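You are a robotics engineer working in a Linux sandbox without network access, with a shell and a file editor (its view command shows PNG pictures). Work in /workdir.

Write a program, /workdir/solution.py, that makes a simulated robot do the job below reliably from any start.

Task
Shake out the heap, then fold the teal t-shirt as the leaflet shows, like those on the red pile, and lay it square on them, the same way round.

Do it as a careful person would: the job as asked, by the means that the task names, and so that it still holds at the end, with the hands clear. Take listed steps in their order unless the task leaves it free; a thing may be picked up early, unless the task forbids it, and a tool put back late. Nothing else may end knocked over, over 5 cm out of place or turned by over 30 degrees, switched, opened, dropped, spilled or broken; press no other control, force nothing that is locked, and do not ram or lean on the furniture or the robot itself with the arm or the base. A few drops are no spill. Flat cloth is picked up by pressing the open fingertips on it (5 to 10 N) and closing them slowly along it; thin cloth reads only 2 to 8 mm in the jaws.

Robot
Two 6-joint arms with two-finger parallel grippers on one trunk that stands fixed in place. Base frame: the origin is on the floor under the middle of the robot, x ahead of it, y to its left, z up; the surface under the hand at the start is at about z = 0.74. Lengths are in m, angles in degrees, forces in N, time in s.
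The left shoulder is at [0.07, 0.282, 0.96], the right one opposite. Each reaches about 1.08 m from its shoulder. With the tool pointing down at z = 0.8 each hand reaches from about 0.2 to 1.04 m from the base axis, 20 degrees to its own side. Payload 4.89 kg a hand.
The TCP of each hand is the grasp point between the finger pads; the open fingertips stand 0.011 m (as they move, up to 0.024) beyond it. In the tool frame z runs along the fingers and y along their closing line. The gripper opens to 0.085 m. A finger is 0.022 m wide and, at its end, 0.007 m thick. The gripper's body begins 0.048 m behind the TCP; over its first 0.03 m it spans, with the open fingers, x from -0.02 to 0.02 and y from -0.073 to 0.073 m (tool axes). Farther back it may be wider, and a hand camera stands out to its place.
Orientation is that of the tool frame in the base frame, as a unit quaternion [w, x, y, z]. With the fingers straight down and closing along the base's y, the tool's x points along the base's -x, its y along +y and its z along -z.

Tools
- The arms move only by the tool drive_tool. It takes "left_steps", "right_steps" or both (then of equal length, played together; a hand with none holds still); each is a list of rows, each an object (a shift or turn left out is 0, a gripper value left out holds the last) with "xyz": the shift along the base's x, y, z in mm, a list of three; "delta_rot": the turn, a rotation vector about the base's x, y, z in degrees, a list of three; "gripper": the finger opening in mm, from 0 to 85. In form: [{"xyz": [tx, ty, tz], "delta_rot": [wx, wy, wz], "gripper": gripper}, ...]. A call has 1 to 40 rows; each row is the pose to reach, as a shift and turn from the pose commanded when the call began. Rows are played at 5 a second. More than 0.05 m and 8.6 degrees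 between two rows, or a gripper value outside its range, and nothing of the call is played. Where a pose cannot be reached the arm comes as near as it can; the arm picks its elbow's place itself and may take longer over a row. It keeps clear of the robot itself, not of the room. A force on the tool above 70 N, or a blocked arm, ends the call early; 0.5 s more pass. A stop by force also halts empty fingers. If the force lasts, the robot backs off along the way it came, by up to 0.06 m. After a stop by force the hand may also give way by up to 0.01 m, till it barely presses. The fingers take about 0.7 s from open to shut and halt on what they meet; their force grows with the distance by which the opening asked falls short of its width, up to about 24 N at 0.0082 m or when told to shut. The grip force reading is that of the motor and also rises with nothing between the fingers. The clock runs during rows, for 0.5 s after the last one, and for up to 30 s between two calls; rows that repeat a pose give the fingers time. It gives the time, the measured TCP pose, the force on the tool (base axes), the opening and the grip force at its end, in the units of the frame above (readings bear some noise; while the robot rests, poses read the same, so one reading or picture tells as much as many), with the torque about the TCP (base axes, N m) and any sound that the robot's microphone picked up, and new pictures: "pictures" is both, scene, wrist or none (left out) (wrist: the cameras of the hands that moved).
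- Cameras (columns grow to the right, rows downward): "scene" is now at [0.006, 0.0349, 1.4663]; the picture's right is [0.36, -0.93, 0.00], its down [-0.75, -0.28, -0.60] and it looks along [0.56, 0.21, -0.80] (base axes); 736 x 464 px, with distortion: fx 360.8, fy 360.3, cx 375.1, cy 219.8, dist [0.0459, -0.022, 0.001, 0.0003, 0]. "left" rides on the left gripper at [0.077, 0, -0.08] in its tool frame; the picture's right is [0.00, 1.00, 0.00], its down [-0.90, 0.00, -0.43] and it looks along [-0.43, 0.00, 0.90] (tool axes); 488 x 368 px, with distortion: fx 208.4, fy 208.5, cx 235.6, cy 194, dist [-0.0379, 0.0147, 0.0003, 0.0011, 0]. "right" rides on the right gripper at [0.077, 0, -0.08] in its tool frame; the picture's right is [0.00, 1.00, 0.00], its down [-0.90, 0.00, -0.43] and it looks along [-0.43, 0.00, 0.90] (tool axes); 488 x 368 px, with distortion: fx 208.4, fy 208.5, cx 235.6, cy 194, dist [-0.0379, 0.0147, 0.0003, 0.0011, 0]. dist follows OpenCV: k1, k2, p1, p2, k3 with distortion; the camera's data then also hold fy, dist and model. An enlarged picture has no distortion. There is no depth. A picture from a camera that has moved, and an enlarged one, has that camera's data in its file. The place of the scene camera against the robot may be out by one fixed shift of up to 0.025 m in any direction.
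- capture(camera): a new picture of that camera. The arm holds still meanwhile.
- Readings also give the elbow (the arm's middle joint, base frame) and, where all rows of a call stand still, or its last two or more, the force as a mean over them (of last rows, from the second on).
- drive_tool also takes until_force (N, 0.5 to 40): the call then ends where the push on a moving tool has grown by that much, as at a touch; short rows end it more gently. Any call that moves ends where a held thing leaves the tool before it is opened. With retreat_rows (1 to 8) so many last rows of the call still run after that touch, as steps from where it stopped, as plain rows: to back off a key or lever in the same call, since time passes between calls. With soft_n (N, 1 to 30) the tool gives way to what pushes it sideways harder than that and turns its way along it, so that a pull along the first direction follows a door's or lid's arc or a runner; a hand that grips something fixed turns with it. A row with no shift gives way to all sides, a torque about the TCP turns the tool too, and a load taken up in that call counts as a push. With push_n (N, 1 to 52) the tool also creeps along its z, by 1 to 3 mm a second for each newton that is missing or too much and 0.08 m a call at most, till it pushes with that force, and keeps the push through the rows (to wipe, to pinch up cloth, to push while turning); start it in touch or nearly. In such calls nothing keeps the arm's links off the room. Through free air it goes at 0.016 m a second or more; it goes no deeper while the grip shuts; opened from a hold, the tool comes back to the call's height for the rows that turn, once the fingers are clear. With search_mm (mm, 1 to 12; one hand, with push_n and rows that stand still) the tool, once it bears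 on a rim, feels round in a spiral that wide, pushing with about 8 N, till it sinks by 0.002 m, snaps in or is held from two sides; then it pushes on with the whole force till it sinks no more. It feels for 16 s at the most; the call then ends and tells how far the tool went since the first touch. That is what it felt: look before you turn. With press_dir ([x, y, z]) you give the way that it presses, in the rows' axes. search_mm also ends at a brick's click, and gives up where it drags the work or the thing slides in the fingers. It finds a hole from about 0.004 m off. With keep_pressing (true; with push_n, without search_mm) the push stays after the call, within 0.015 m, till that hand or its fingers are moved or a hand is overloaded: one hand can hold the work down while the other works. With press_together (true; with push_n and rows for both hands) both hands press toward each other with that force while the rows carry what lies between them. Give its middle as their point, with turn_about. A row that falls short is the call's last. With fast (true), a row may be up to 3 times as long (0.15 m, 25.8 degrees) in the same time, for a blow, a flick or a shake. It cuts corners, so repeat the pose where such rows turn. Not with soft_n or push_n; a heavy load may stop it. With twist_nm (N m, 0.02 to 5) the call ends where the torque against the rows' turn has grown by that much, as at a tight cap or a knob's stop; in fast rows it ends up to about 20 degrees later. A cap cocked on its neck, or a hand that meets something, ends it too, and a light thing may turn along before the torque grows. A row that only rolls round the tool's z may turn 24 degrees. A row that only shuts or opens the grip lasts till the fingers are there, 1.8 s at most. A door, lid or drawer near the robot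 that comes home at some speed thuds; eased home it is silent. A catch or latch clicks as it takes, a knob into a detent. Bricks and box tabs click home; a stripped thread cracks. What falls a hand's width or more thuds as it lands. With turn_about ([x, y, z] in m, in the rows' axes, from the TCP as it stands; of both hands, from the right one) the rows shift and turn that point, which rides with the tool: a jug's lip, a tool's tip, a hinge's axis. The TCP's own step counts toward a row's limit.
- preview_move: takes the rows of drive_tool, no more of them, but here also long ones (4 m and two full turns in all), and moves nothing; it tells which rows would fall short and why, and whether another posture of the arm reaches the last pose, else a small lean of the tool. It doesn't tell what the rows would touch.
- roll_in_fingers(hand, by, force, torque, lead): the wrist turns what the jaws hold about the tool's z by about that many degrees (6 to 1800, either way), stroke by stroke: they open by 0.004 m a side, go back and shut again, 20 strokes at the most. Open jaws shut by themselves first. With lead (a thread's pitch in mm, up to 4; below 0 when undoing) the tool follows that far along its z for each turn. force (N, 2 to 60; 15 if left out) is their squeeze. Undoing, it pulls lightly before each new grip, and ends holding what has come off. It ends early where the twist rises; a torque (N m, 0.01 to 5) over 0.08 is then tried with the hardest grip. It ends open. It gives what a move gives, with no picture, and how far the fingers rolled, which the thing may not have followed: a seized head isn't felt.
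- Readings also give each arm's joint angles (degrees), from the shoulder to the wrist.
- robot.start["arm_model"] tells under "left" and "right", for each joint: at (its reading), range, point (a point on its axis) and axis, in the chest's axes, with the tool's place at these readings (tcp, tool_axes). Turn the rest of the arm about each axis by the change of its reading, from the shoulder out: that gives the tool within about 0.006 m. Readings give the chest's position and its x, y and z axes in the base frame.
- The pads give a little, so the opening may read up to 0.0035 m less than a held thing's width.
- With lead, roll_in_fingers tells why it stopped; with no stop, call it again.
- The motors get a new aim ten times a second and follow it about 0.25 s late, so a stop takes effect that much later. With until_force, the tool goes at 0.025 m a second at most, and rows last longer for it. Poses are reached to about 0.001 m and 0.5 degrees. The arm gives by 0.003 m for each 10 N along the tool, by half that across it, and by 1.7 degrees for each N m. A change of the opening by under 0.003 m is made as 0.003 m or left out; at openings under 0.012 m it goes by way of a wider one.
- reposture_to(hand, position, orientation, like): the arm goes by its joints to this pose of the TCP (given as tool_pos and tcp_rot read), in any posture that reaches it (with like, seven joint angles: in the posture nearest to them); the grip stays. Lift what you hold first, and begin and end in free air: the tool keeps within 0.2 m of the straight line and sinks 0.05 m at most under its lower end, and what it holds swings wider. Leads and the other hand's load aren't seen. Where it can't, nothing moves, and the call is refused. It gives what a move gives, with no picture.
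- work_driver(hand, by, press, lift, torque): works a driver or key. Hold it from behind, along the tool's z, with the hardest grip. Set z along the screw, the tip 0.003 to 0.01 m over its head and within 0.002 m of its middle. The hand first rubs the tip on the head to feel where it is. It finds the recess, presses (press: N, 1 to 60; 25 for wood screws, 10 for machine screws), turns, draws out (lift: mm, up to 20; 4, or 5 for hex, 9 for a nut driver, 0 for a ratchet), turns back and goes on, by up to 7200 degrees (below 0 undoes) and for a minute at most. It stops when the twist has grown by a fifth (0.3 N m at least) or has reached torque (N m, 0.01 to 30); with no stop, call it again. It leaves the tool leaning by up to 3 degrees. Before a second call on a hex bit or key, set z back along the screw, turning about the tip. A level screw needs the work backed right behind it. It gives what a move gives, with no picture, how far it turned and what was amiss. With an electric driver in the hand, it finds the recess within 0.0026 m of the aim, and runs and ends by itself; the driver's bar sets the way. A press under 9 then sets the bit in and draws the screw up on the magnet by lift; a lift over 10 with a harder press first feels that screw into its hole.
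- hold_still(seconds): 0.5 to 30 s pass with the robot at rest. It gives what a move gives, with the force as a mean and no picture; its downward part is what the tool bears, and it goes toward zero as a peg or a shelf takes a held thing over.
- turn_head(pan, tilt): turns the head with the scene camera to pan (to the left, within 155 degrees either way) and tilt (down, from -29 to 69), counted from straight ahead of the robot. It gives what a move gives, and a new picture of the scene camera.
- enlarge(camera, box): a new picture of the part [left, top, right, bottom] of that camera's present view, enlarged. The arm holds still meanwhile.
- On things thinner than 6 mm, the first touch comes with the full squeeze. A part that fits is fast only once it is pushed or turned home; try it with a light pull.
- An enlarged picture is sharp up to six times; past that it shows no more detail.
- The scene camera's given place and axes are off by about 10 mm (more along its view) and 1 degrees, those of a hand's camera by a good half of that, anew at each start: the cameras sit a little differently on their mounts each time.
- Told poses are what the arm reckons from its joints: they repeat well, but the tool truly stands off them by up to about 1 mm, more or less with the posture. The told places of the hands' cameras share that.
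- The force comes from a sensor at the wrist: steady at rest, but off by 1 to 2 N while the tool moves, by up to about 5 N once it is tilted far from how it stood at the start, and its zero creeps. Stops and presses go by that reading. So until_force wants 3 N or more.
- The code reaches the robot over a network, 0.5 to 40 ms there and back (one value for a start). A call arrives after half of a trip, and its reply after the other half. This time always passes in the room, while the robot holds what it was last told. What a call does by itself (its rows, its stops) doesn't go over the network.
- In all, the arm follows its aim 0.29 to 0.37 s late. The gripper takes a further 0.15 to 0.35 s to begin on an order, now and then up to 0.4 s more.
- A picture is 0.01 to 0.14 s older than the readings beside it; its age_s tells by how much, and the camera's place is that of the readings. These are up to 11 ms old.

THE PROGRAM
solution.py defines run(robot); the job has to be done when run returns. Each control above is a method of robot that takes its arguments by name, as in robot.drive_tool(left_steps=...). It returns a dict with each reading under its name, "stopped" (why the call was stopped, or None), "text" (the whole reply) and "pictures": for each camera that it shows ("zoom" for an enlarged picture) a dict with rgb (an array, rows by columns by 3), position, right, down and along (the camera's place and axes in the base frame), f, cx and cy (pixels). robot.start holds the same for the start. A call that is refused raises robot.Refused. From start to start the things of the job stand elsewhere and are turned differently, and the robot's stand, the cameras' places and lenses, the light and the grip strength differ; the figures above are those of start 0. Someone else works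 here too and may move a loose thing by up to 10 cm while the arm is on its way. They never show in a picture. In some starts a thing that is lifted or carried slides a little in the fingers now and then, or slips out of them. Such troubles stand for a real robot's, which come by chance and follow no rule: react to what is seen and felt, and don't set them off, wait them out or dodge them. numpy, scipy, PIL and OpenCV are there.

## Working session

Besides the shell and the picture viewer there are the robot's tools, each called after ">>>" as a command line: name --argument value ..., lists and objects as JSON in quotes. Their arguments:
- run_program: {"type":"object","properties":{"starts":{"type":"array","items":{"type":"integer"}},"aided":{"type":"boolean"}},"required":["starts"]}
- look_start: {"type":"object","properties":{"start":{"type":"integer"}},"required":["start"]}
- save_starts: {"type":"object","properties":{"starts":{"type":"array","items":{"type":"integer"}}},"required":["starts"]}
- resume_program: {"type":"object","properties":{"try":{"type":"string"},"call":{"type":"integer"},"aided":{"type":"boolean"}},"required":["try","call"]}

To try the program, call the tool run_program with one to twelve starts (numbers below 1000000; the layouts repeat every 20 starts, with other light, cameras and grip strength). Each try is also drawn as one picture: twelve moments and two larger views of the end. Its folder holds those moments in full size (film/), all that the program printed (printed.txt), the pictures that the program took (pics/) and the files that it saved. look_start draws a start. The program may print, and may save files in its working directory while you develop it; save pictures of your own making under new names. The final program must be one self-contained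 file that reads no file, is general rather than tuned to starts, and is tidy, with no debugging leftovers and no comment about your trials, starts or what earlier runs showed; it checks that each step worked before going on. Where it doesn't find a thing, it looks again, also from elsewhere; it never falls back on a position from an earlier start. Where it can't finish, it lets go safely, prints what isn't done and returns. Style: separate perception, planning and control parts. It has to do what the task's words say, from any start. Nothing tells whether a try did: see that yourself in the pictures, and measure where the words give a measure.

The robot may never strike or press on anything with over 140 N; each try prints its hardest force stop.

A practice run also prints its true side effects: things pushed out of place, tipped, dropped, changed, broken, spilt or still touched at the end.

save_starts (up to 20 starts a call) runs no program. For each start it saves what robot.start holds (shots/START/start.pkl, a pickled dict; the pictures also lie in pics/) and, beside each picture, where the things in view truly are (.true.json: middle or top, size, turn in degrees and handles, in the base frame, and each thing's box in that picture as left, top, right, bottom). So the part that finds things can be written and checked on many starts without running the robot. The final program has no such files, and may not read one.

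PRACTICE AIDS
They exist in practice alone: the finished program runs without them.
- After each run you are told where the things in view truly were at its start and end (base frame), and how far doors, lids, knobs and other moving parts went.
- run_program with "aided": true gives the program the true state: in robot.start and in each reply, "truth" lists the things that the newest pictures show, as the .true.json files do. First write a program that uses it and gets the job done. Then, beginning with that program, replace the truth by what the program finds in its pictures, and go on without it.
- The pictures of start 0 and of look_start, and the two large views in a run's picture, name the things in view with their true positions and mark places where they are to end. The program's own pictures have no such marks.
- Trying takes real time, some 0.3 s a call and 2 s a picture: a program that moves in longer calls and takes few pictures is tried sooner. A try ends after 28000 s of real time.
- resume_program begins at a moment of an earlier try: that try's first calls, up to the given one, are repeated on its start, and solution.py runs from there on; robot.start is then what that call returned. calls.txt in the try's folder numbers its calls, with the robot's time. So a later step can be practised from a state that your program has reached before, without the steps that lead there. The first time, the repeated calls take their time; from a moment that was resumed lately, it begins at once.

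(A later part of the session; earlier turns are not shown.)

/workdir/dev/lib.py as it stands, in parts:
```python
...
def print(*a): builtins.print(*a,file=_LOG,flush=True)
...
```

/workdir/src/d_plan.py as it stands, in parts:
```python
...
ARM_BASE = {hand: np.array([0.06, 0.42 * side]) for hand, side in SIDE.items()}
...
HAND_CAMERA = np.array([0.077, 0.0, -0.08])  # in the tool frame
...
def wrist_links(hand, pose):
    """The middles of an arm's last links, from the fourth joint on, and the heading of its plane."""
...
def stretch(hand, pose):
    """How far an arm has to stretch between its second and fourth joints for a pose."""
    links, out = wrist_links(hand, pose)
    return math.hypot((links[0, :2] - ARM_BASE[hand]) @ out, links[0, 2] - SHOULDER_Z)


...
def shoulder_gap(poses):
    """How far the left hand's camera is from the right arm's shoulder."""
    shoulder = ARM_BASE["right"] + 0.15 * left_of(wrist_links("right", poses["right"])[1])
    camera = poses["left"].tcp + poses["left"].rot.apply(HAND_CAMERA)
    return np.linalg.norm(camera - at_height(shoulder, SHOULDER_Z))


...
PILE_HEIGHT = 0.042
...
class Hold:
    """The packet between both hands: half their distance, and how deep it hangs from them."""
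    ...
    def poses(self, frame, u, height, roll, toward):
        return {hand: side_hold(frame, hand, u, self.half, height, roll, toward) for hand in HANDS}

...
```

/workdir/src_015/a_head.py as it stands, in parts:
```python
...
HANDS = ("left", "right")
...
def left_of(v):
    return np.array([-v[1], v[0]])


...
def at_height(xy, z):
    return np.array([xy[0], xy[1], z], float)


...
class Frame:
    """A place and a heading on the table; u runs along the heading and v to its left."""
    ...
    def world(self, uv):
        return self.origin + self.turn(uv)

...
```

View /workdir/v/a.png

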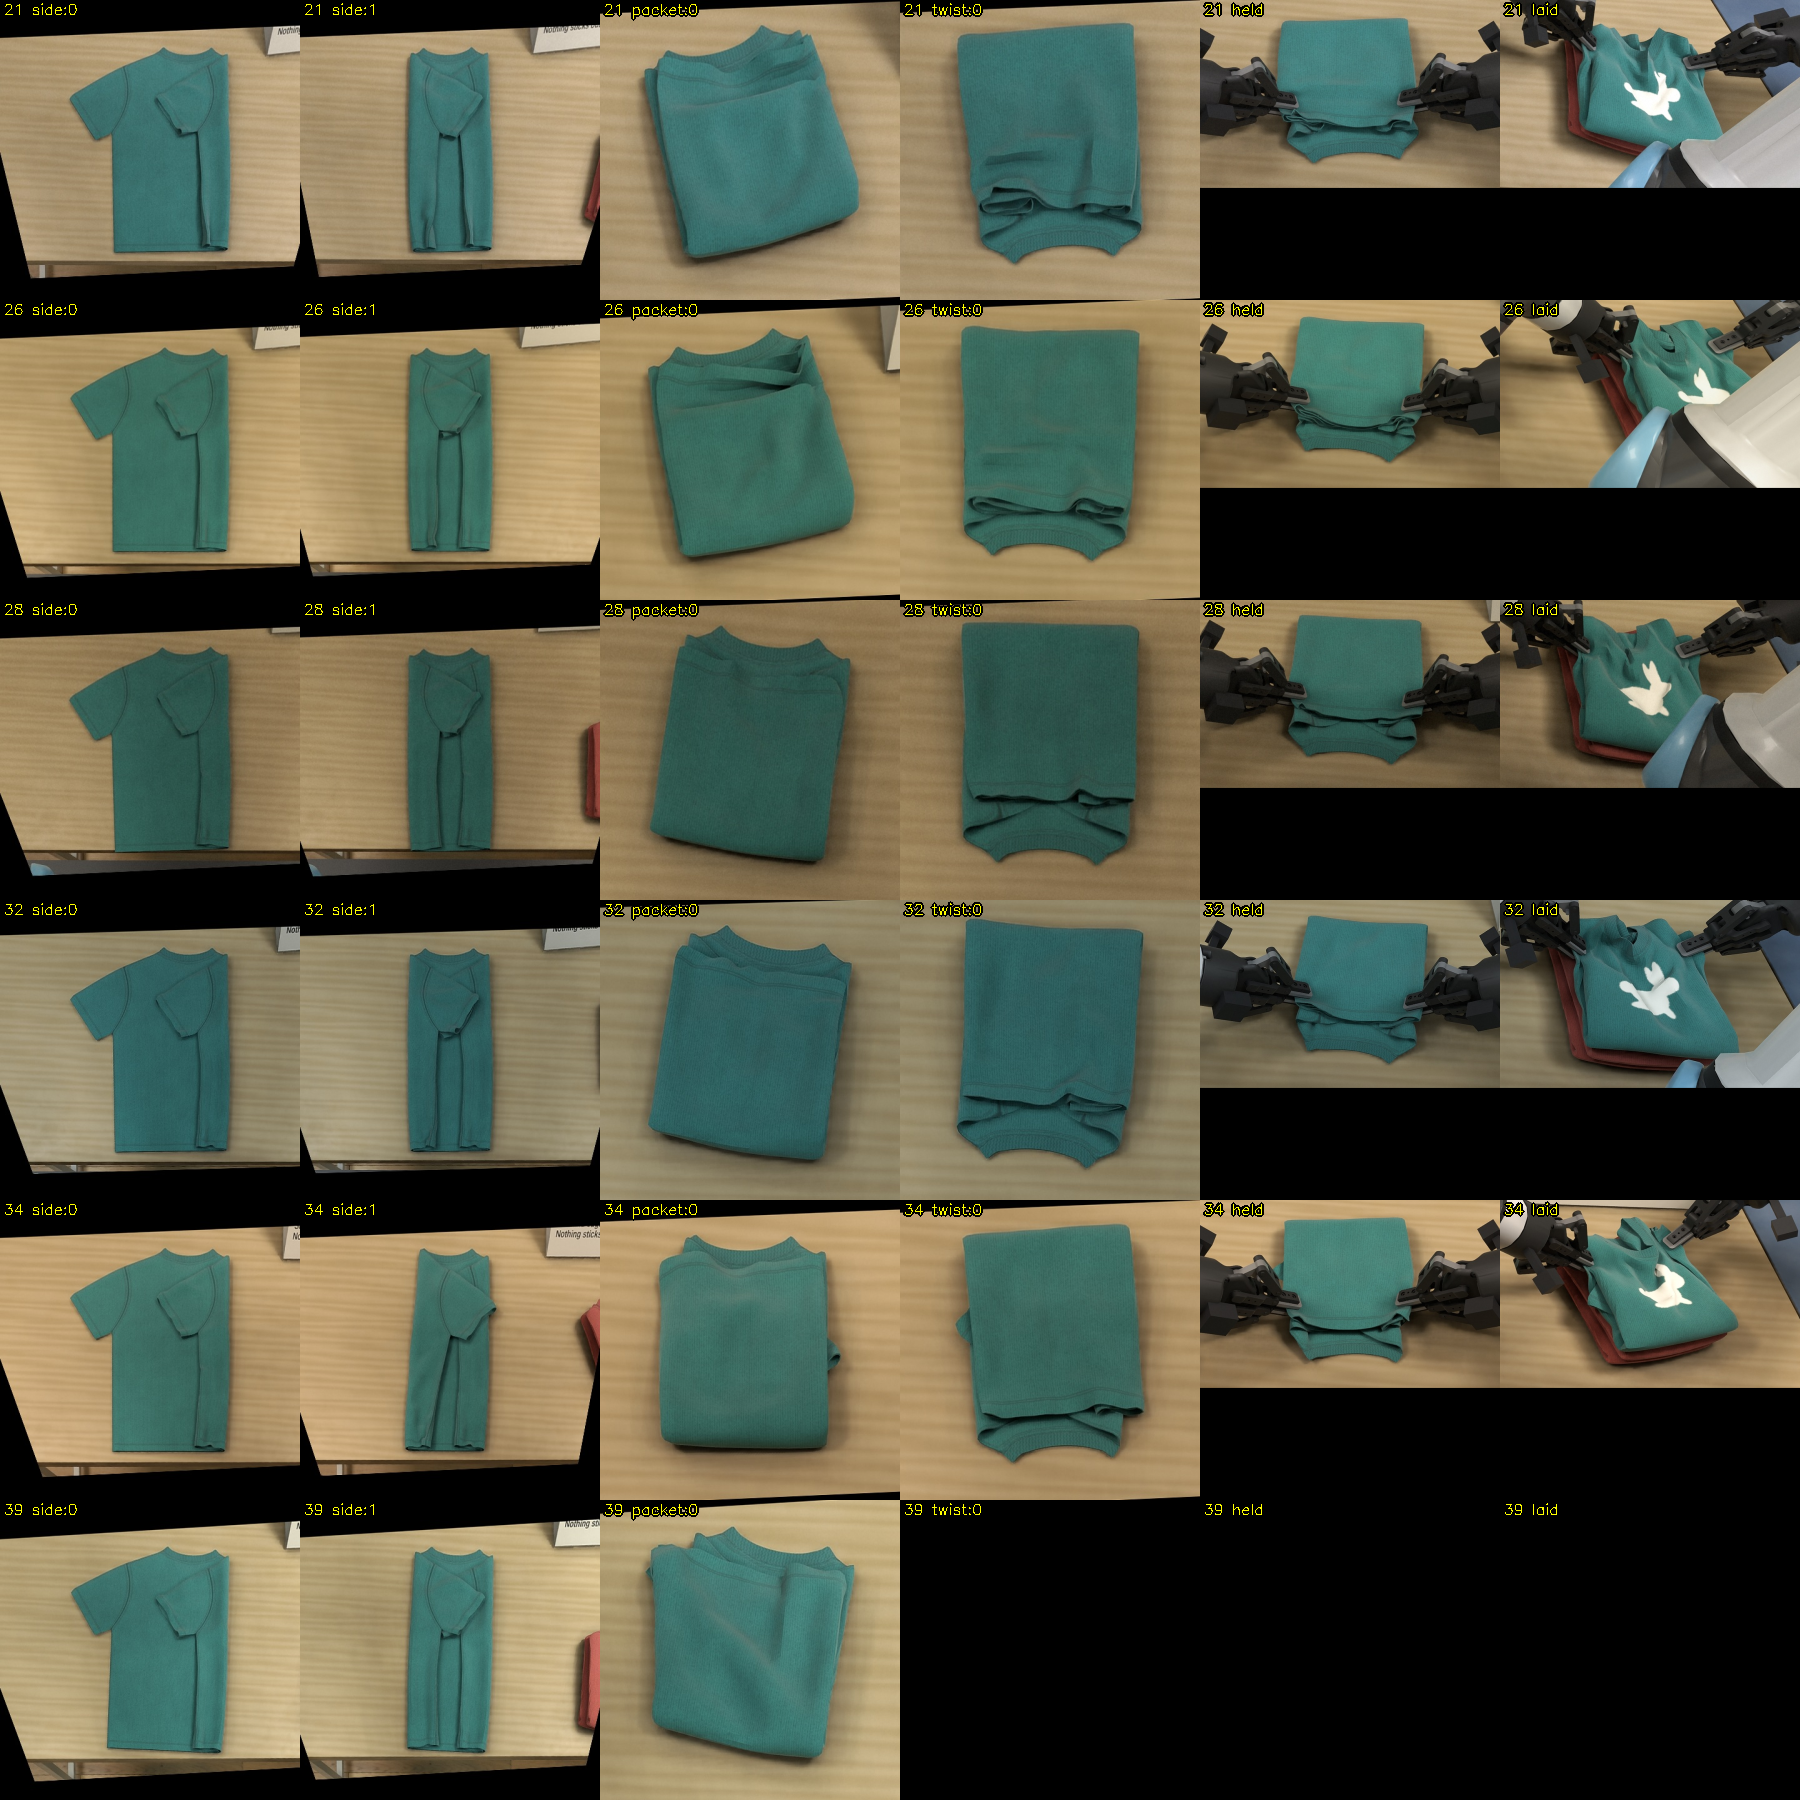

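```bash
cd /workdir && for s in 21 26 39 23; do echo == $s; sed -n '/> fold_hem/,/> step/p' runs/016_start$s/log.txt | head -8 | cut -c1-170; done; echo; sed -n '/> fold_side/,/> fold_hem/p' runs/016_start34/log.txt | tail -18| cut -c1-170; for r in 015 016; do for d in runs/${r}_start*; do echo "$d $(grep -E '^   Box' $d/log.txt | tail -1 | grep -oE 'width=np.float64\(0\....' | cut -c18-) $(grep -oE 'Hold\(half=np.float64\(0\.....' $d/log.txt | cut -c22-) $(sed -n '/> scoop_up/,/Hold/p' $d/log.txt | sed -n 6,8p | grep -oE 'F\[[^]]*\] o[0-9.]+' | tr '\n' ' ')"; done; done
```

```text
== 21
> fold_hem
  #38 drive t=52.1 r=581 l[0.334, -0.021, 0.845] F[-0.5, -0.3, -0.1] o30.1 g0.1 r[0.336, -0.165, 0.844] F[-0.5, -0.1, -0.1] o30.4 g0.0
  #39 drive t=53.3 r=589 l[0.335, -0.021, 0.771] F[0.4, 0.2, 0.9] o30.1 g0.0 r[0.336, -0.165, 0.772] F[0.0, -0.4, 0.9] o30.4 g0.0
  #40 drive t=59.3 r=703 l[0.334, -0.022, 0.768] F[-1.2, 0.7, 8.1] o3.5 g39.8 r[0.337, -0.165, 0.769] F[1.2, -1.1, 7.9] o5.9 g17.6
  #41 drive t=63.1 r=921 l[0.67, -0.016, 0.787] F[-0.2, 0.2, 0.0] o3.2 g39.8 r[0.671, -0.161, 0.787] F[-1.1, 0.8, 0.4] o4.9 g40.1
  #42 drive t=64.5 r=964 l[0.67, -0.016, 0.787] F[-0.4, -0.2, -0.2] o22.4 g0.0 r[0.671, -0.161, 0.787] F[-0.4, -0.1, 0.0] o21.7 g0.0
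  #43 drive t=66.2 r=988 l[0.715, -0.015, 0.847] F[0.3, -0.1, -0.5] o22.4 g0.0 r[0.717, -0.161, 0.848] F[-0.1, -0.5, -0.5] o21.7 g0.0
  #44 drive t=69.8 r=1022 l[0.737, -0.015, 0.834] F[0.0, 0.9, 0.0] o0.0 g28.8 r[0.738, -0.16, 0.834] F[-0.6, -1.1, -0.3] o0.0 g32.1
== 26
> fold_hem
  #38 drive t=55.0 r=637 l[0.243, 0.004, 0.844] F[0.2, -0.7, -0.1] o30.0 g0.0 r[0.243, -0.141, 0.845] F[0.4, 0.0, 0.0] o29.7 g0.0
  #39 drive t=56.3 r=645 l[0.243, 0.004, 0.771] F[0.3, 0.0, -0.1] o30.0 g0.1 r[0.242, -0.14, 0.771] F[0.7, 0.1, 0.4] o29.7 g0.2
  #40 drive t=62.5 r=803 l[0.244, 0.004, 0.769] F[-0.7, -0.4, 7.7] o4.5 g9.6 r[0.242, -0.14, 0.769] F[-0.2, -1.0, 6.9] o6.3 g18.0
  #41 drive t=66.4 r=1010 l[0.575, 0.004, 0.787] F[0.4, 0.1, 0.7] o4.5 g9.5 r[0.576, -0.141, 0.788] F[0.2, 0.2, 0.3] o3.9 g33.6
  #42 drive t=67.7 r=1032 l[0.575, 0.004, 0.787] F[0.9, 0.3, -0.1] o22.5 g0.0 r[0.576, -0.141, 0.787] F[0.3, -0.2, -0.6] o21.9 g0.0
  #43 drive t=69.4 r=1059 l[0.62, 0.004, 0.847] F[0.5, -0.8, -0.3] o22.5 g0.0 r[0.621, -0.141, 0.847] F[0.7, -0.4, -0.4] o21.9 g0.0
  #44 drive t=73.1 r=1101 l[0.643, 0.004, 0.834] F[0.6, -0.8, -1.3] o0.0 g25.4 r[0.643, -0.14, 0.834] F[0.4, 0.5, -0.9] o0.0 g26.1
== 39
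> fold_hem
  #38 drive t=51.2 r=530 l[0.283, 0.065, 0.845] F[-0.5, -0.1, 1.1] o30.0 g0.1 r[0.278, -0.08, 0.844] F[-0.1, 0.0, 0.1] o30.4 g0.1
  #39 drive t=52.6 r=541 l[0.282, 0.064, 0.771] F[-0.4, -0.6, 1.7] o30.0 g0.1 r[0.277, -0.079, 0.771] F[-0.2, 0.3, 0.6] o30.4 g0.1
  #40 drive t=55.5 r=597 l[0.282, 0.064, 0.769] F[-0.3, -0.4, 7.3] o4.0 g21.8 r[0.277, -0.079, 0.768] F[1.5, -0.9, 8.3] o4.4 g21.4
  #41 drive t=59.4 r=775 l[0.617, 0.052, 0.788] F[-1.2, -0.5, 1.0] o3.2 g21.7 r[0.613, -0.093, 0.787] F[-0.6, 0.0, 0.5] o4.0 g21.8
  #42 drive t=60.9 r=817 l[0.617, 0.052, 0.788] F[-0.8, -0.2, 0.8] o22.5 g0.0 r[0.612, -0.093, 0.787] F[0.0, -0.4, 0.2] o22.1 g0.1
  #43 drive t=62.6 r=842 l[0.663, 0.051, 0.848] F[-1.0, 0.0, 0.0] o22.5 g0.1 r[0.657, -0.094, 0.846] F[-0.4, 0.1, -0.3] o22.1 g0.1
  #44 drive t=66.3 r=876 l[0.684, 0.049, 0.834] F[-0.5, -0.3, -0.7] o0.0 g16.4 r[0.679, -0.094, 0.834] F[0.1, 0.3, 0.2] o0.0 g18.2
== 23
> fold_hem
  #38 drive t=56.8 r=586 l[0.239, 0.116, 0.844] F[-0.3, 0.7, 0.1] o29.9 g0.1 r[0.243, -0.029, 0.844] F[-0.5, -0.5, -0.3] o30.4 g0.0
  #39 drive t=58.0 r=592 l[0.239, 0.115, 0.771] F[-0.7, -0.1, 1.6] o29.9 g0.1 r[0.241, -0.028, 0.772] F[-0.4, -0.2, 0.5] o30.4 g0.1
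  #40 drive t=61.1 r=655 l[0.24, 0.114, 0.769] F[-1.2, 1.5, 7.1] o6.0 g16.6 r[0.242, -0.028, 0.768] F[1.0, -1.7, 7.7] o3.2 g30.1
  #41 drive t=65.9 r=843 l[0.573, 0.12, 0.788] F[-1.2, 0.2, 0.7] o4.4 g29.8 r[0.575, -0.025, 0.788] F[-0.7, -0.5, 0.5] o3.2 g30.3
  #42 drive t=67.0 r=865 l[0.573, 0.12, 0.788] F[-0.6, 0.4, -0.1] o21.6 g0.0 r[0.575, -0.025, 0.788] F[-0.5, -0.3, 0.2] o22.4 g0.1
  #43 drive t=68.6 r=890 l[0.618, 0.12, 0.848] F[0.2, 0.6, -1.1] o21.6 g0.0 r[0.62, -0.025, 0.847] F[-0.7, -0.6, 0.2] o22.4 g0.0
  #44 drive t=72.2 r=929 l[0.641, 0.121, 0.833] F[-0.2, 0.4, -0.5] o0.0 g24.1 r[0.642, -0.023, 0.834] F[-0.4, -0.2, -1.0] o0.0 g21.6

  area 0.117 [0.543 0.133] print 0.000
  fit [-1] misfit 0.0071 tucked [] [0.32  0.052] -0.8
> fold_side
  #28 drive t=32.4 r=321 l[0.636, 0.272, 0.844] F[-0.3, -0.1, 0.9] o30.4 g0.1 r[0.336, 0.195, 0.844] F[-0.1, -0.8, -0.6] o30.0 g0.0
  #29 drive t=33.7 r=325 l[0.636, 0.271, 0.769] F[0.1, -0.1, 0.6] o30.4 g0.1 r[0.337, 0.195, 0.77] F[0.5, -0.1, -0.2] o30.0 g0.1
  #30 drive t=39.8 r=415 l[0.636, 0.271, 0.767] F[-0.5, 0.0, 7.3] o3.6 g37.9 r[0.337, 0.195, 0.766] F[-0.9, -1.3, 7.0] o3.6 g7.0
  #31 drive t=42.9 r=543 l[0.627, 0.029, 0.778] F[-0.7, 1.3, 1.9] o3.2 g37.6 r[0.335, 0.111, 0.78] F[1.1, 0.9, 1.0] o3.6 g6.1
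  #32 drive t=44.5 r=563 l[0.627, 0.029, 0.779] F[-0.6, 1.1, 1.5] o22.4 g0.0 r[0.335, 0.111, 0.78] F[1.0, 0.7, 0.9] o21.6 g0.1
  #33 drive t=46.2 r=580 l[0.626, -0.016, 0.838] F[-0.7, 1.1, 0.4] o22.4 g0.1 r[0.335, 0.067, 0.84] F[0.3, -0.3, 0.3] o21.6 g0.0
  #34 drive t=49.5 r=613 l[0.613, -0.032, 0.834] F[-0.3, 0.0, -0.3] o0.0 g27.8
> step
> look 0.003
  #35 drive t=51.2 r=623 l[0.55, 0.29, 1.225] F[-0.2, 0.0, 0.1] o0.0 g28.1 r[0.55, -0.29, 1.224] F[-0.2, 0.0, -0.1] o21.6 g0.0
  #36 capture TRUE [[0.324, 0.038, 0.757], [0.321, 0.104, 0.76], [0.63, -0.045, 0.756], [0.648, 0.091, 0.757]] [0.747, 0.057, 0.742] top 0.764 open 0.5 box [[0.316, -0.02
  #37 enlarge TRUE [[0.324, 0.038, 0.757], [0.321, 0.104, 0.76], [0.63, -0.045, 0.756], [0.648, 0.091, 0.757]] [0.747, 0.057, 0.742] top 0.764 open 0.5 box [[0.316, -0.02
  area 0.073 [0.537 0.052] print 0.000
  fit [-1, 1] misfit 0.0159 tucked [] [0.315 0.061] -1.4
> fold_hem
runs/015_start1 0.184 0.0786 F[-0.1, 0.9, -2.0] o5.9 F[-0.8, 2.3, 1.0] o5.6 F[-0.4, -2.1, -1.3] o5.9 F[-0.6, 4.7, 1.1] o5.6 F[0.2, -0.3, -1.2] o5.9 F[-1.3, 3.0, 0.8] o5.6 
runs/015_start10 0.187 0.0767 F[-2.0, -0.9, 1.4] o6.1 F[-0.7, 1.2, -2.8] o6.1 F[-1.0, -2.9, 2.1] o6.1 F[-1.1, 3.5, -2.4] o6.1 F[-1.7, -1.4, 1.9] o6.1 F[-0.7, 1.9, -2.3] o6.1 
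runs/015_start12 0.187 0.0758 F[-0.7, -1.4, -0.7] o5.1 F[0.9, -0.9, -0.4] o5.7 F[-0.5, -3.5, -0.4] o5.1 F[0.8, 1.0, -0.4] o5.7 F[-1.1, -1.9, -0.8] o5.1 F[1.3, -0.2, -0.2] o5.7 
runs/015_start13 0.186 0.0785 F[-0.4, 1.0, -1.0] o5.6 F[1.4, 0.9, 0.8] o4.5 F[0.3, -1.5, -0.4] o5.6 F[1.6, 3.3, 0.3] o4.5 F[-0.1, 0.3, -1.1] o5.6 F[2.0, 2.0, 0.6] o4.5 
runs/015_start14 0.184 0.0768 F[0.4, 1.2, -0.1] o5.6 F[-1.3, 1.0, 0.4] o5.6 F[0.4, -1.2, -0.1] o5.6 F[-2.1, 3.3, 0.0] o5.6 F[0.1, 0.4, -0.1] o5.6 F[-1.6, 2.1, 0.1] o5.6 
runs/015_start16 0.184 0.0776 F[-0.9, 4.0, -3.4] o5.7 F[0.4, -1.4, 0.7] o6.5 F[-0.6, 1.0, -3.6] o5.7 F[0.8, 0.8, 0.6] o6.5 F[-1.3, 3.1, -3.6] o5.7 F[0.8, -0.5, 0.8] o6.5 
runs/015_start17 0.188 0.0791 F[-1.0, 0.3, -1.2] o5.7 F[-2.5, 0.2, 0.3] o6.0 F[-1.4, -2.0, -1.6] o5.7 F[-2.8, 2.7, -0.4] o6.0 F[-1.4, -0.5, -2.2] o5.7 F[-2.1, 1.3, 0.6] o6.0 
runs/015_start19 0.184 0.0739 F[-1.1, 0.2, -0.2] o5.7 F[-1.4, -0.7, -0.2] o6.3 F[-0.7, -1.2, -0.5] o6.0 F[-1.3, 0.6, -0.7] o6.3 F[-0.5, -0.3, -0.7] o5.7 F[-1.3, 1.0, -0.6] o6.3 
runs/015_start3 0.187 0.0806 F[-1.1, 0.4, -0.8] o5.3 F[1.0, 0.8, 1.5] o4.8 F[-0.7, -2.0, -0.8] o5.3 F[1.0, 3.1, 1.4] o4.8 F[-0.8, -0.4, -0.6] o5.3 F[1.1, 1.7, 1.5] o4.8 
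runs/015_start5 0.187 0.0794 F[0.8, -0.4, -1.7] o5.1 F[-0.7, 0.5, 0.0] o4.8 F[1.3, -2.9, -2.5] o5.1 F[-0.5, 3.2, 0.1] o4.8 F[0.4, -1.9, -2.2] o5.1 F[-0.4, 1.6, -0.1] o4.8 
runs/015_start6 0.186  
runs/015_start8 0.186 0.0790 F[-2.2, -1.5, 1.7] o5.6 F[-4.1, 1.0, 3.8] o5.6 F[-2.4, -4.1, 1.7] o5.6 F[-4.6, 3.7, 4.1] o5.6 F[-2.3, -2.2, 1.3] o5.6 F[-3.8, 2.3, 3.9] o5.6 
runs/016_start21 0.179 0.0722 F[0.3, 1.3, -0.8] o5.3 F[-0.6, 0.8, -0.9] o5.9 F[0.1, -1.4, -0.7] o5.3 F[-0.2, 3.0, -0.5] o5.9 F[-0.1, 0.6, -0.5] o5.3 F[-0.1, 1.3, -0.4] o5.9 
runs/016_start23 0.179 0.0714 F[-0.6, 0.2, 0.9] o6.5 F[-0.4, -1.8, 0.9] o6.0 F[-0.5, -2.0, 0.9] o6.5 F[-0.3, 1.0, 1.2] o6.0 F[-0.3, -1.0, 1.5] o6.5 F[-0.3, 0.1, 1.9] o6.0 
runs/016_start25 0.180 0.0727 F[1.0, -0.9, -0.8] o6.1 F[1.8, 0.8, 2.8] o6.1 F[1.2, -2.9, -0.8] o6.1 F[1.1, 3.1, 2.9] o6.4 F[0.9, -1.3, -1.1] o6.1 F[0.7, 1.1, 3.1] o6.1 
runs/016_start26 0.178 0.0686 F[-1.4, -2.6, -5.4] o5.7 F[1.8, 1.0, 0.4] o6.0 F[-0.7, -4.3, -5.2] o5.7 F[1.7, 2.2, -0.2] o6.0 F[0.1, -3.1, -5.1] o5.7 F[1.6, 1.1, 0.1] o6.0 
runs/016_start28 0.181 0.0716 F[2.7, 0.6, 0.6] o6.0 F[-1.5, -0.9, 0.8] o6.0 F[3.2, -0.6, 0.5] o6.0 F[-1.0, 1.0, 1.4] o6.0 F[2.7, 0.2, 0.3] o6.0 F[-1.0, -0.4, 0.5] o6.0 
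runs/016_start30 0.182 0.0750 F[2.0, 3.1, 1.2] o4.4 F[-0.8, -1.1, 0.7] o6.1 F[1.4, 1.4, 1.3] o4.4 F[-1.2, 1.1, 1.3] o6.1 F[1.8, 2.5, 0.9] o4.4 F[-0.8, -0.5, 0.8] o6.1 
runs/016_start32 0.180 0.0713 F[-2.4, -0.1, 3.3] o6.0 F[-3.7, 0.1, -0.4] o6.0 F[-2.3, -2.4, 3.2] o6.0 F[-2.1, 1.8, -0.9] o6.0 F[-2.4, -1.0, 3.1] o6.0 F[-3.5, 0.3, -0.9] o6.0 
runs/016_start33 0.178 0.0727 F[0.1, 1.4, 0.8] o5.1 F[-1.0, 1.9, -0.1] o5.7 F[0.0, 0.2, 0.6] o5.1 F[-0.4, 3.8, -0.7] o5.7 F[0.6, 1.7, 0.6] o5.1 F[-1.1, 2.2, -0.7] o5.7 
runs/016_start34 0.176 0.0679 F[2.1, 3.0, -1.7] o5.6 F[1.4, 0.4, 2.8] o5.2 F[1.9, 0.4, -1.5] o5.6 F[0.5, 3.0, 2.6] o5.2 F[1.6, 2.1, -1.3] o5.6 F[1.5, 0.3, 2.2] o5.2 
runs/016_start36 0.180 0.0745 F[0.9, -1.0, -1.0] o5.7 F[0.0, -0.4, -1.2] o6.1 F[0.7, -3.3, -0.8] o5.7 F[0.7, 2.0, -1.6] o6.1 F[0.6, -1.2, -1.0] o5.7 F[0.0, 0.1, -1.2] o6.1 
runs/016_start37 0.179 0.0716 F[0.7, -0.3, 0.1] o6.0 F[1.6, -1.1, 4.0] o4.8 F[0.8, -1.9, 0.2] o6.0 F[1.3, 1.1, 4.1] o4.8 F[1.0, -0.9, -0.1] o6.0 F[1.7, -0.7, 4.5] o4.8 
runs/016_start39 0.196  
```

```bash
cd /workdir && cat > dev/t9.py <<'E'
import sys,glob; sys.path.insert(0,'dev')
exec(''.join(open(f).read() for f in sorted(glob.glob('src/[a-e]_*.py'))))
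np.set_printoptions(precision=3,suppress=True,linewidth=200)
PILES=[(.479,-.232,30),(.461,-.497,-13),(.378,-.339,11),(.354,-.37,-4),(.452,-.239,31),(.46,-.363,3),(.396,-.538,6),(.479,-.402,-23),(.363,-.369,-1),(.43,-.471,-27),(.364,-.341,-5),(.41,-.237,-18),(.448,-.404,-1),(.389,-.342,20),(.538,-.348,17),(.411,-.362,-9),(.453,-.395,25),(.56,-.374,30),(.365,-.373,-16),(.401,-.394,-4)]
def feats(P):
    out=[]
    for h in HANDS:
        p=P[h]; c=p.tcp+p.rot.apply(HAND_CAMERA); o=wrist_links('right',P['right'])[1]
        out+=[np.linalg.norm(c-at_height(ARM_BASE['right']+s*left_of(o),.96)) for s in (0,0.075,.15)]+[c[0]]
    return np.array(out)
for name,k,u,half in(('23 bad',3,-.10,.0714),('30 bad',10,-.105,.075),('28 ok',8,-.095,.0716),('3 ok',3,-.07,.08),('10 ok',10,-.07,.077),('33 ok',13,-.095,.0727),('26 ok',6,-.095,.07)):
    x,y,a=PILES[k]; F=Frame(np.array([x,y]),a); H=Hold(half,.153)
    t=next((t for t in (75,65,55) if shoulder_gap(H.poses(F,u,PILE_HEIGHT+.148,185,t))>.12),50)
    print(name,t)
    for s in(1,.75,.5,.25,.12,0):
        P=H.poses(Frame(F.world([.03*s,.2*s]),a),u,PILE_HEIGHT+.168,185,t); print('   ',s,P['right'].tcp,feats(P),'%.3f'%stretch('right',P['right']))
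E
python dev/t9.py; grep -A3 "Hold(" runs/016_start28/log.txt | cut -c1-200
```

```text
23 bad 75
    1 [ 0.297 -0.256  0.964] [0.464 0.392 0.32  0.257 0.215 0.156 0.117 0.235] 0.275
    0.75 [ 0.286 -0.305  0.964] [0.416 0.347 0.281 0.246 0.187 0.132 0.106 0.224] 0.282
    0.5 [ 0.275 -0.355  0.964] [0.368 0.304 0.246 0.235 0.17  0.124 0.114 0.213] 0.292
    0.25 [ 0.264 -0.404  0.964] [0.321 0.262 0.213 0.224 0.166 0.132 0.136 0.202] 0.306
    0.12 [ 0.258 -0.43   0.964] [0.297 0.24  0.195 0.218 0.17  0.142 0.151 0.197] 0.316
    0 [ 0.253 -0.453  0.964] [0.275 0.219 0.179 0.213 0.178 0.155 0.166 0.191] 0.326
30 bad 75
    1 [ 0.304 -0.229  0.964] [0.5   0.426 0.353 0.269 0.234 0.174 0.13  0.241] 0.270
    0.75 [ 0.292 -0.278  0.964] [0.451 0.38  0.311 0.257 0.201 0.142 0.107 0.229] 0.275
    0.5 [ 0.28  -0.327  0.964] [0.403 0.337 0.275 0.245 0.176 0.124 0.104 0.217] 0.283
    0.25 [ 0.268 -0.377  0.964] [0.355 0.294 0.241 0.233 0.163 0.122 0.119 0.205] 0.295
    0.12 [ 0.262 -0.402  0.964] [0.33  0.272 0.224 0.227 0.163 0.128 0.131 0.199] 0.302
    0 [ 0.256 -0.426  0.964] [0.308 0.252 0.208 0.221 0.166 0.137 0.145 0.194] 0.311
28 ok 75
    1 [ 0.305 -0.258  0.964] [0.458 0.385 0.313 0.252 0.222 0.166 0.132 0.247] 0.289
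    0.75 [ 0.297 -0.308  0.964] [0.41  0.34  0.272 0.244 0.198 0.147 0.124 0.238] 0.296
    0.5 [ 0.288 -0.358  0.964] [0.363 0.297 0.235 0.235 0.185 0.142 0.133 0.23 ] 0.307
    0.25 [ 0.28  -0.408  0.964] [0.317 0.254 0.199 0.227 0.185 0.153 0.154 0.222] 0.323
    0.12 [ 0.275 -0.434  0.964] [0.294 0.232 0.181 0.223 0.19  0.164 0.169 0.217] 0.333
    0 [ 0.271 -0.458  0.964] [0.273 0.212 0.164 0.219 0.198 0.176 0.184 0.213] 0.343
3 ok 75
    1 [ 0.326 -0.267  0.964] [0.484 0.41  0.337 0.288 0.235 0.181 0.146 0.265] 0.296
    0.75 [ 0.315 -0.316  0.964] [0.436 0.364 0.294 0.277 0.211 0.161 0.135 0.254] 0.303
    0.5 [ 0.304 -0.365  0.964] [0.389 0.32  0.255 0.266 0.197 0.154 0.141 0.243] 0.314
    0.25 [ 0.293 -0.415  0.964] [0.343 0.277 0.218 0.255 0.195 0.161 0.159 0.232] 0.329
    0.12 [ 0.288 -0.44   0.964] [0.319 0.255 0.199 0.249 0.199 0.17  0.172 0.226] 0.338
    0 [ 0.282 -0.464  0.964] [0.298 0.235 0.181 0.244 0.206 0.182 0.187 0.221] 0.348
10 ok 75
    1 [ 0.338 -0.234  0.964] [0.515 0.441 0.367 0.304 0.259 0.204 0.165 0.276] 0.293
    0.75 [ 0.326 -0.283  0.964] [0.467 0.393 0.321 0.292 0.229 0.175 0.143 0.264] 0.298
    0.5 [ 0.315 -0.332  0.964] [0.419 0.348 0.279 0.28  0.207 0.158 0.136 0.252] 0.306
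    0.25 [ 0.303 -0.382  0.964] [0.373 0.304 0.241 0.268 0.195 0.155 0.144 0.24 ] 0.317
    0.12 [ 0.297 -0.407  0.964] [0.349 0.282 0.221 0.262 0.194 0.159 0.154 0.234] 0.325
    0 [ 0.291 -0.431  0.964] [0.327 0.262 0.204 0.256 0.197 0.166 0.165 0.228] 0.333
33 ok 55
    1 [ 0.3   -0.256  0.964] [0.413 0.341 0.27  0.192 0.27  0.239 0.23  0.296] 0.390
    0.75 [ 0.31  -0.305  0.964] [0.371 0.3   0.23  0.202 0.266 0.241 0.238 0.306] 0.398
    0.5 [ 0.32  -0.355  0.964] [0.333 0.261 0.193 0.212 0.272 0.252 0.255 0.316] 0.411
    0.25 [ 0.33  -0.404  0.964] [0.297 0.227 0.162 0.222 0.286 0.272 0.279 0.326] 0.427
    0.12 [ 0.336 -0.43   0.964] [0.281 0.212 0.149 0.227 0.297 0.285 0.294 0.331] 0.437
    0 [ 0.34  -0.454  0.964] [0.267 0.199 0.139 0.232 0.308 0.299 0.308 0.336] 0.448
26 ok 55
    1 [ 0.331 -0.43   0.964] [0.323 0.253 0.185 0.278 0.276 0.258 0.261 0.309] 0.416
    0.75 [ 0.328 -0.481  0.964] [0.29  0.22  0.156 0.276 0.292 0.279 0.286 0.307] 0.433
    0.5 [ 0.326 -0.531  0.964] [0.261 0.195 0.137 0.274 0.315 0.307 0.317 0.305] 0.455
    0.25 [ 0.324 -0.582  0.964] [0.24  0.178 0.13  0.272 0.345 0.339 0.35  0.303] 0.480
    0.12 [ 0.323 -0.608  0.964] [0.233 0.174 0.132 0.27  0.362 0.358 0.369 0.302] 0.494
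    0 [ 0.322 -0.632  0.964] [0.229 0.174 0.138 0.269 0.379 0.376 0.387 0.3  ] 0.508
   (Frame(origin=array([0.659, 0.029]), angle=np.float64(-1.0500000000000114)), Hold(half=np.float64(0.07161640600513428), depth=np.float64(0.15400238901705038)))
  #69 enlarge TRUE [[0.484, 0.057, 0.749], [0.472, -0.01, 0.749], [0.525, 0.093, 0.752], [0.52, -0.023, 0.745]] [0.436, 0.035, 0.742] top 0.782 open 0.29 box [[0.427, 0.091, 0.742], [0.44, -0.046, 0.7
  #70 drive t=107.8 r=1519 l[0.584, 0.121, 1.01] F[2.9, -0.9, -0.8] o6.0 g19.7 r[0.582, -0.06, 1.01] F[-1.1, 0.3, 0.5] o6.0 g19.6
  #71 drive t=112.1 r=1642 l[0.272, -0.276, 0.964] F[4.3, -2.2, -1.3] o6.0 g20.0 r[0.269, -0.457, 0.964] F[1.5, 4.0, 0.6] o6.0 g20.3
```

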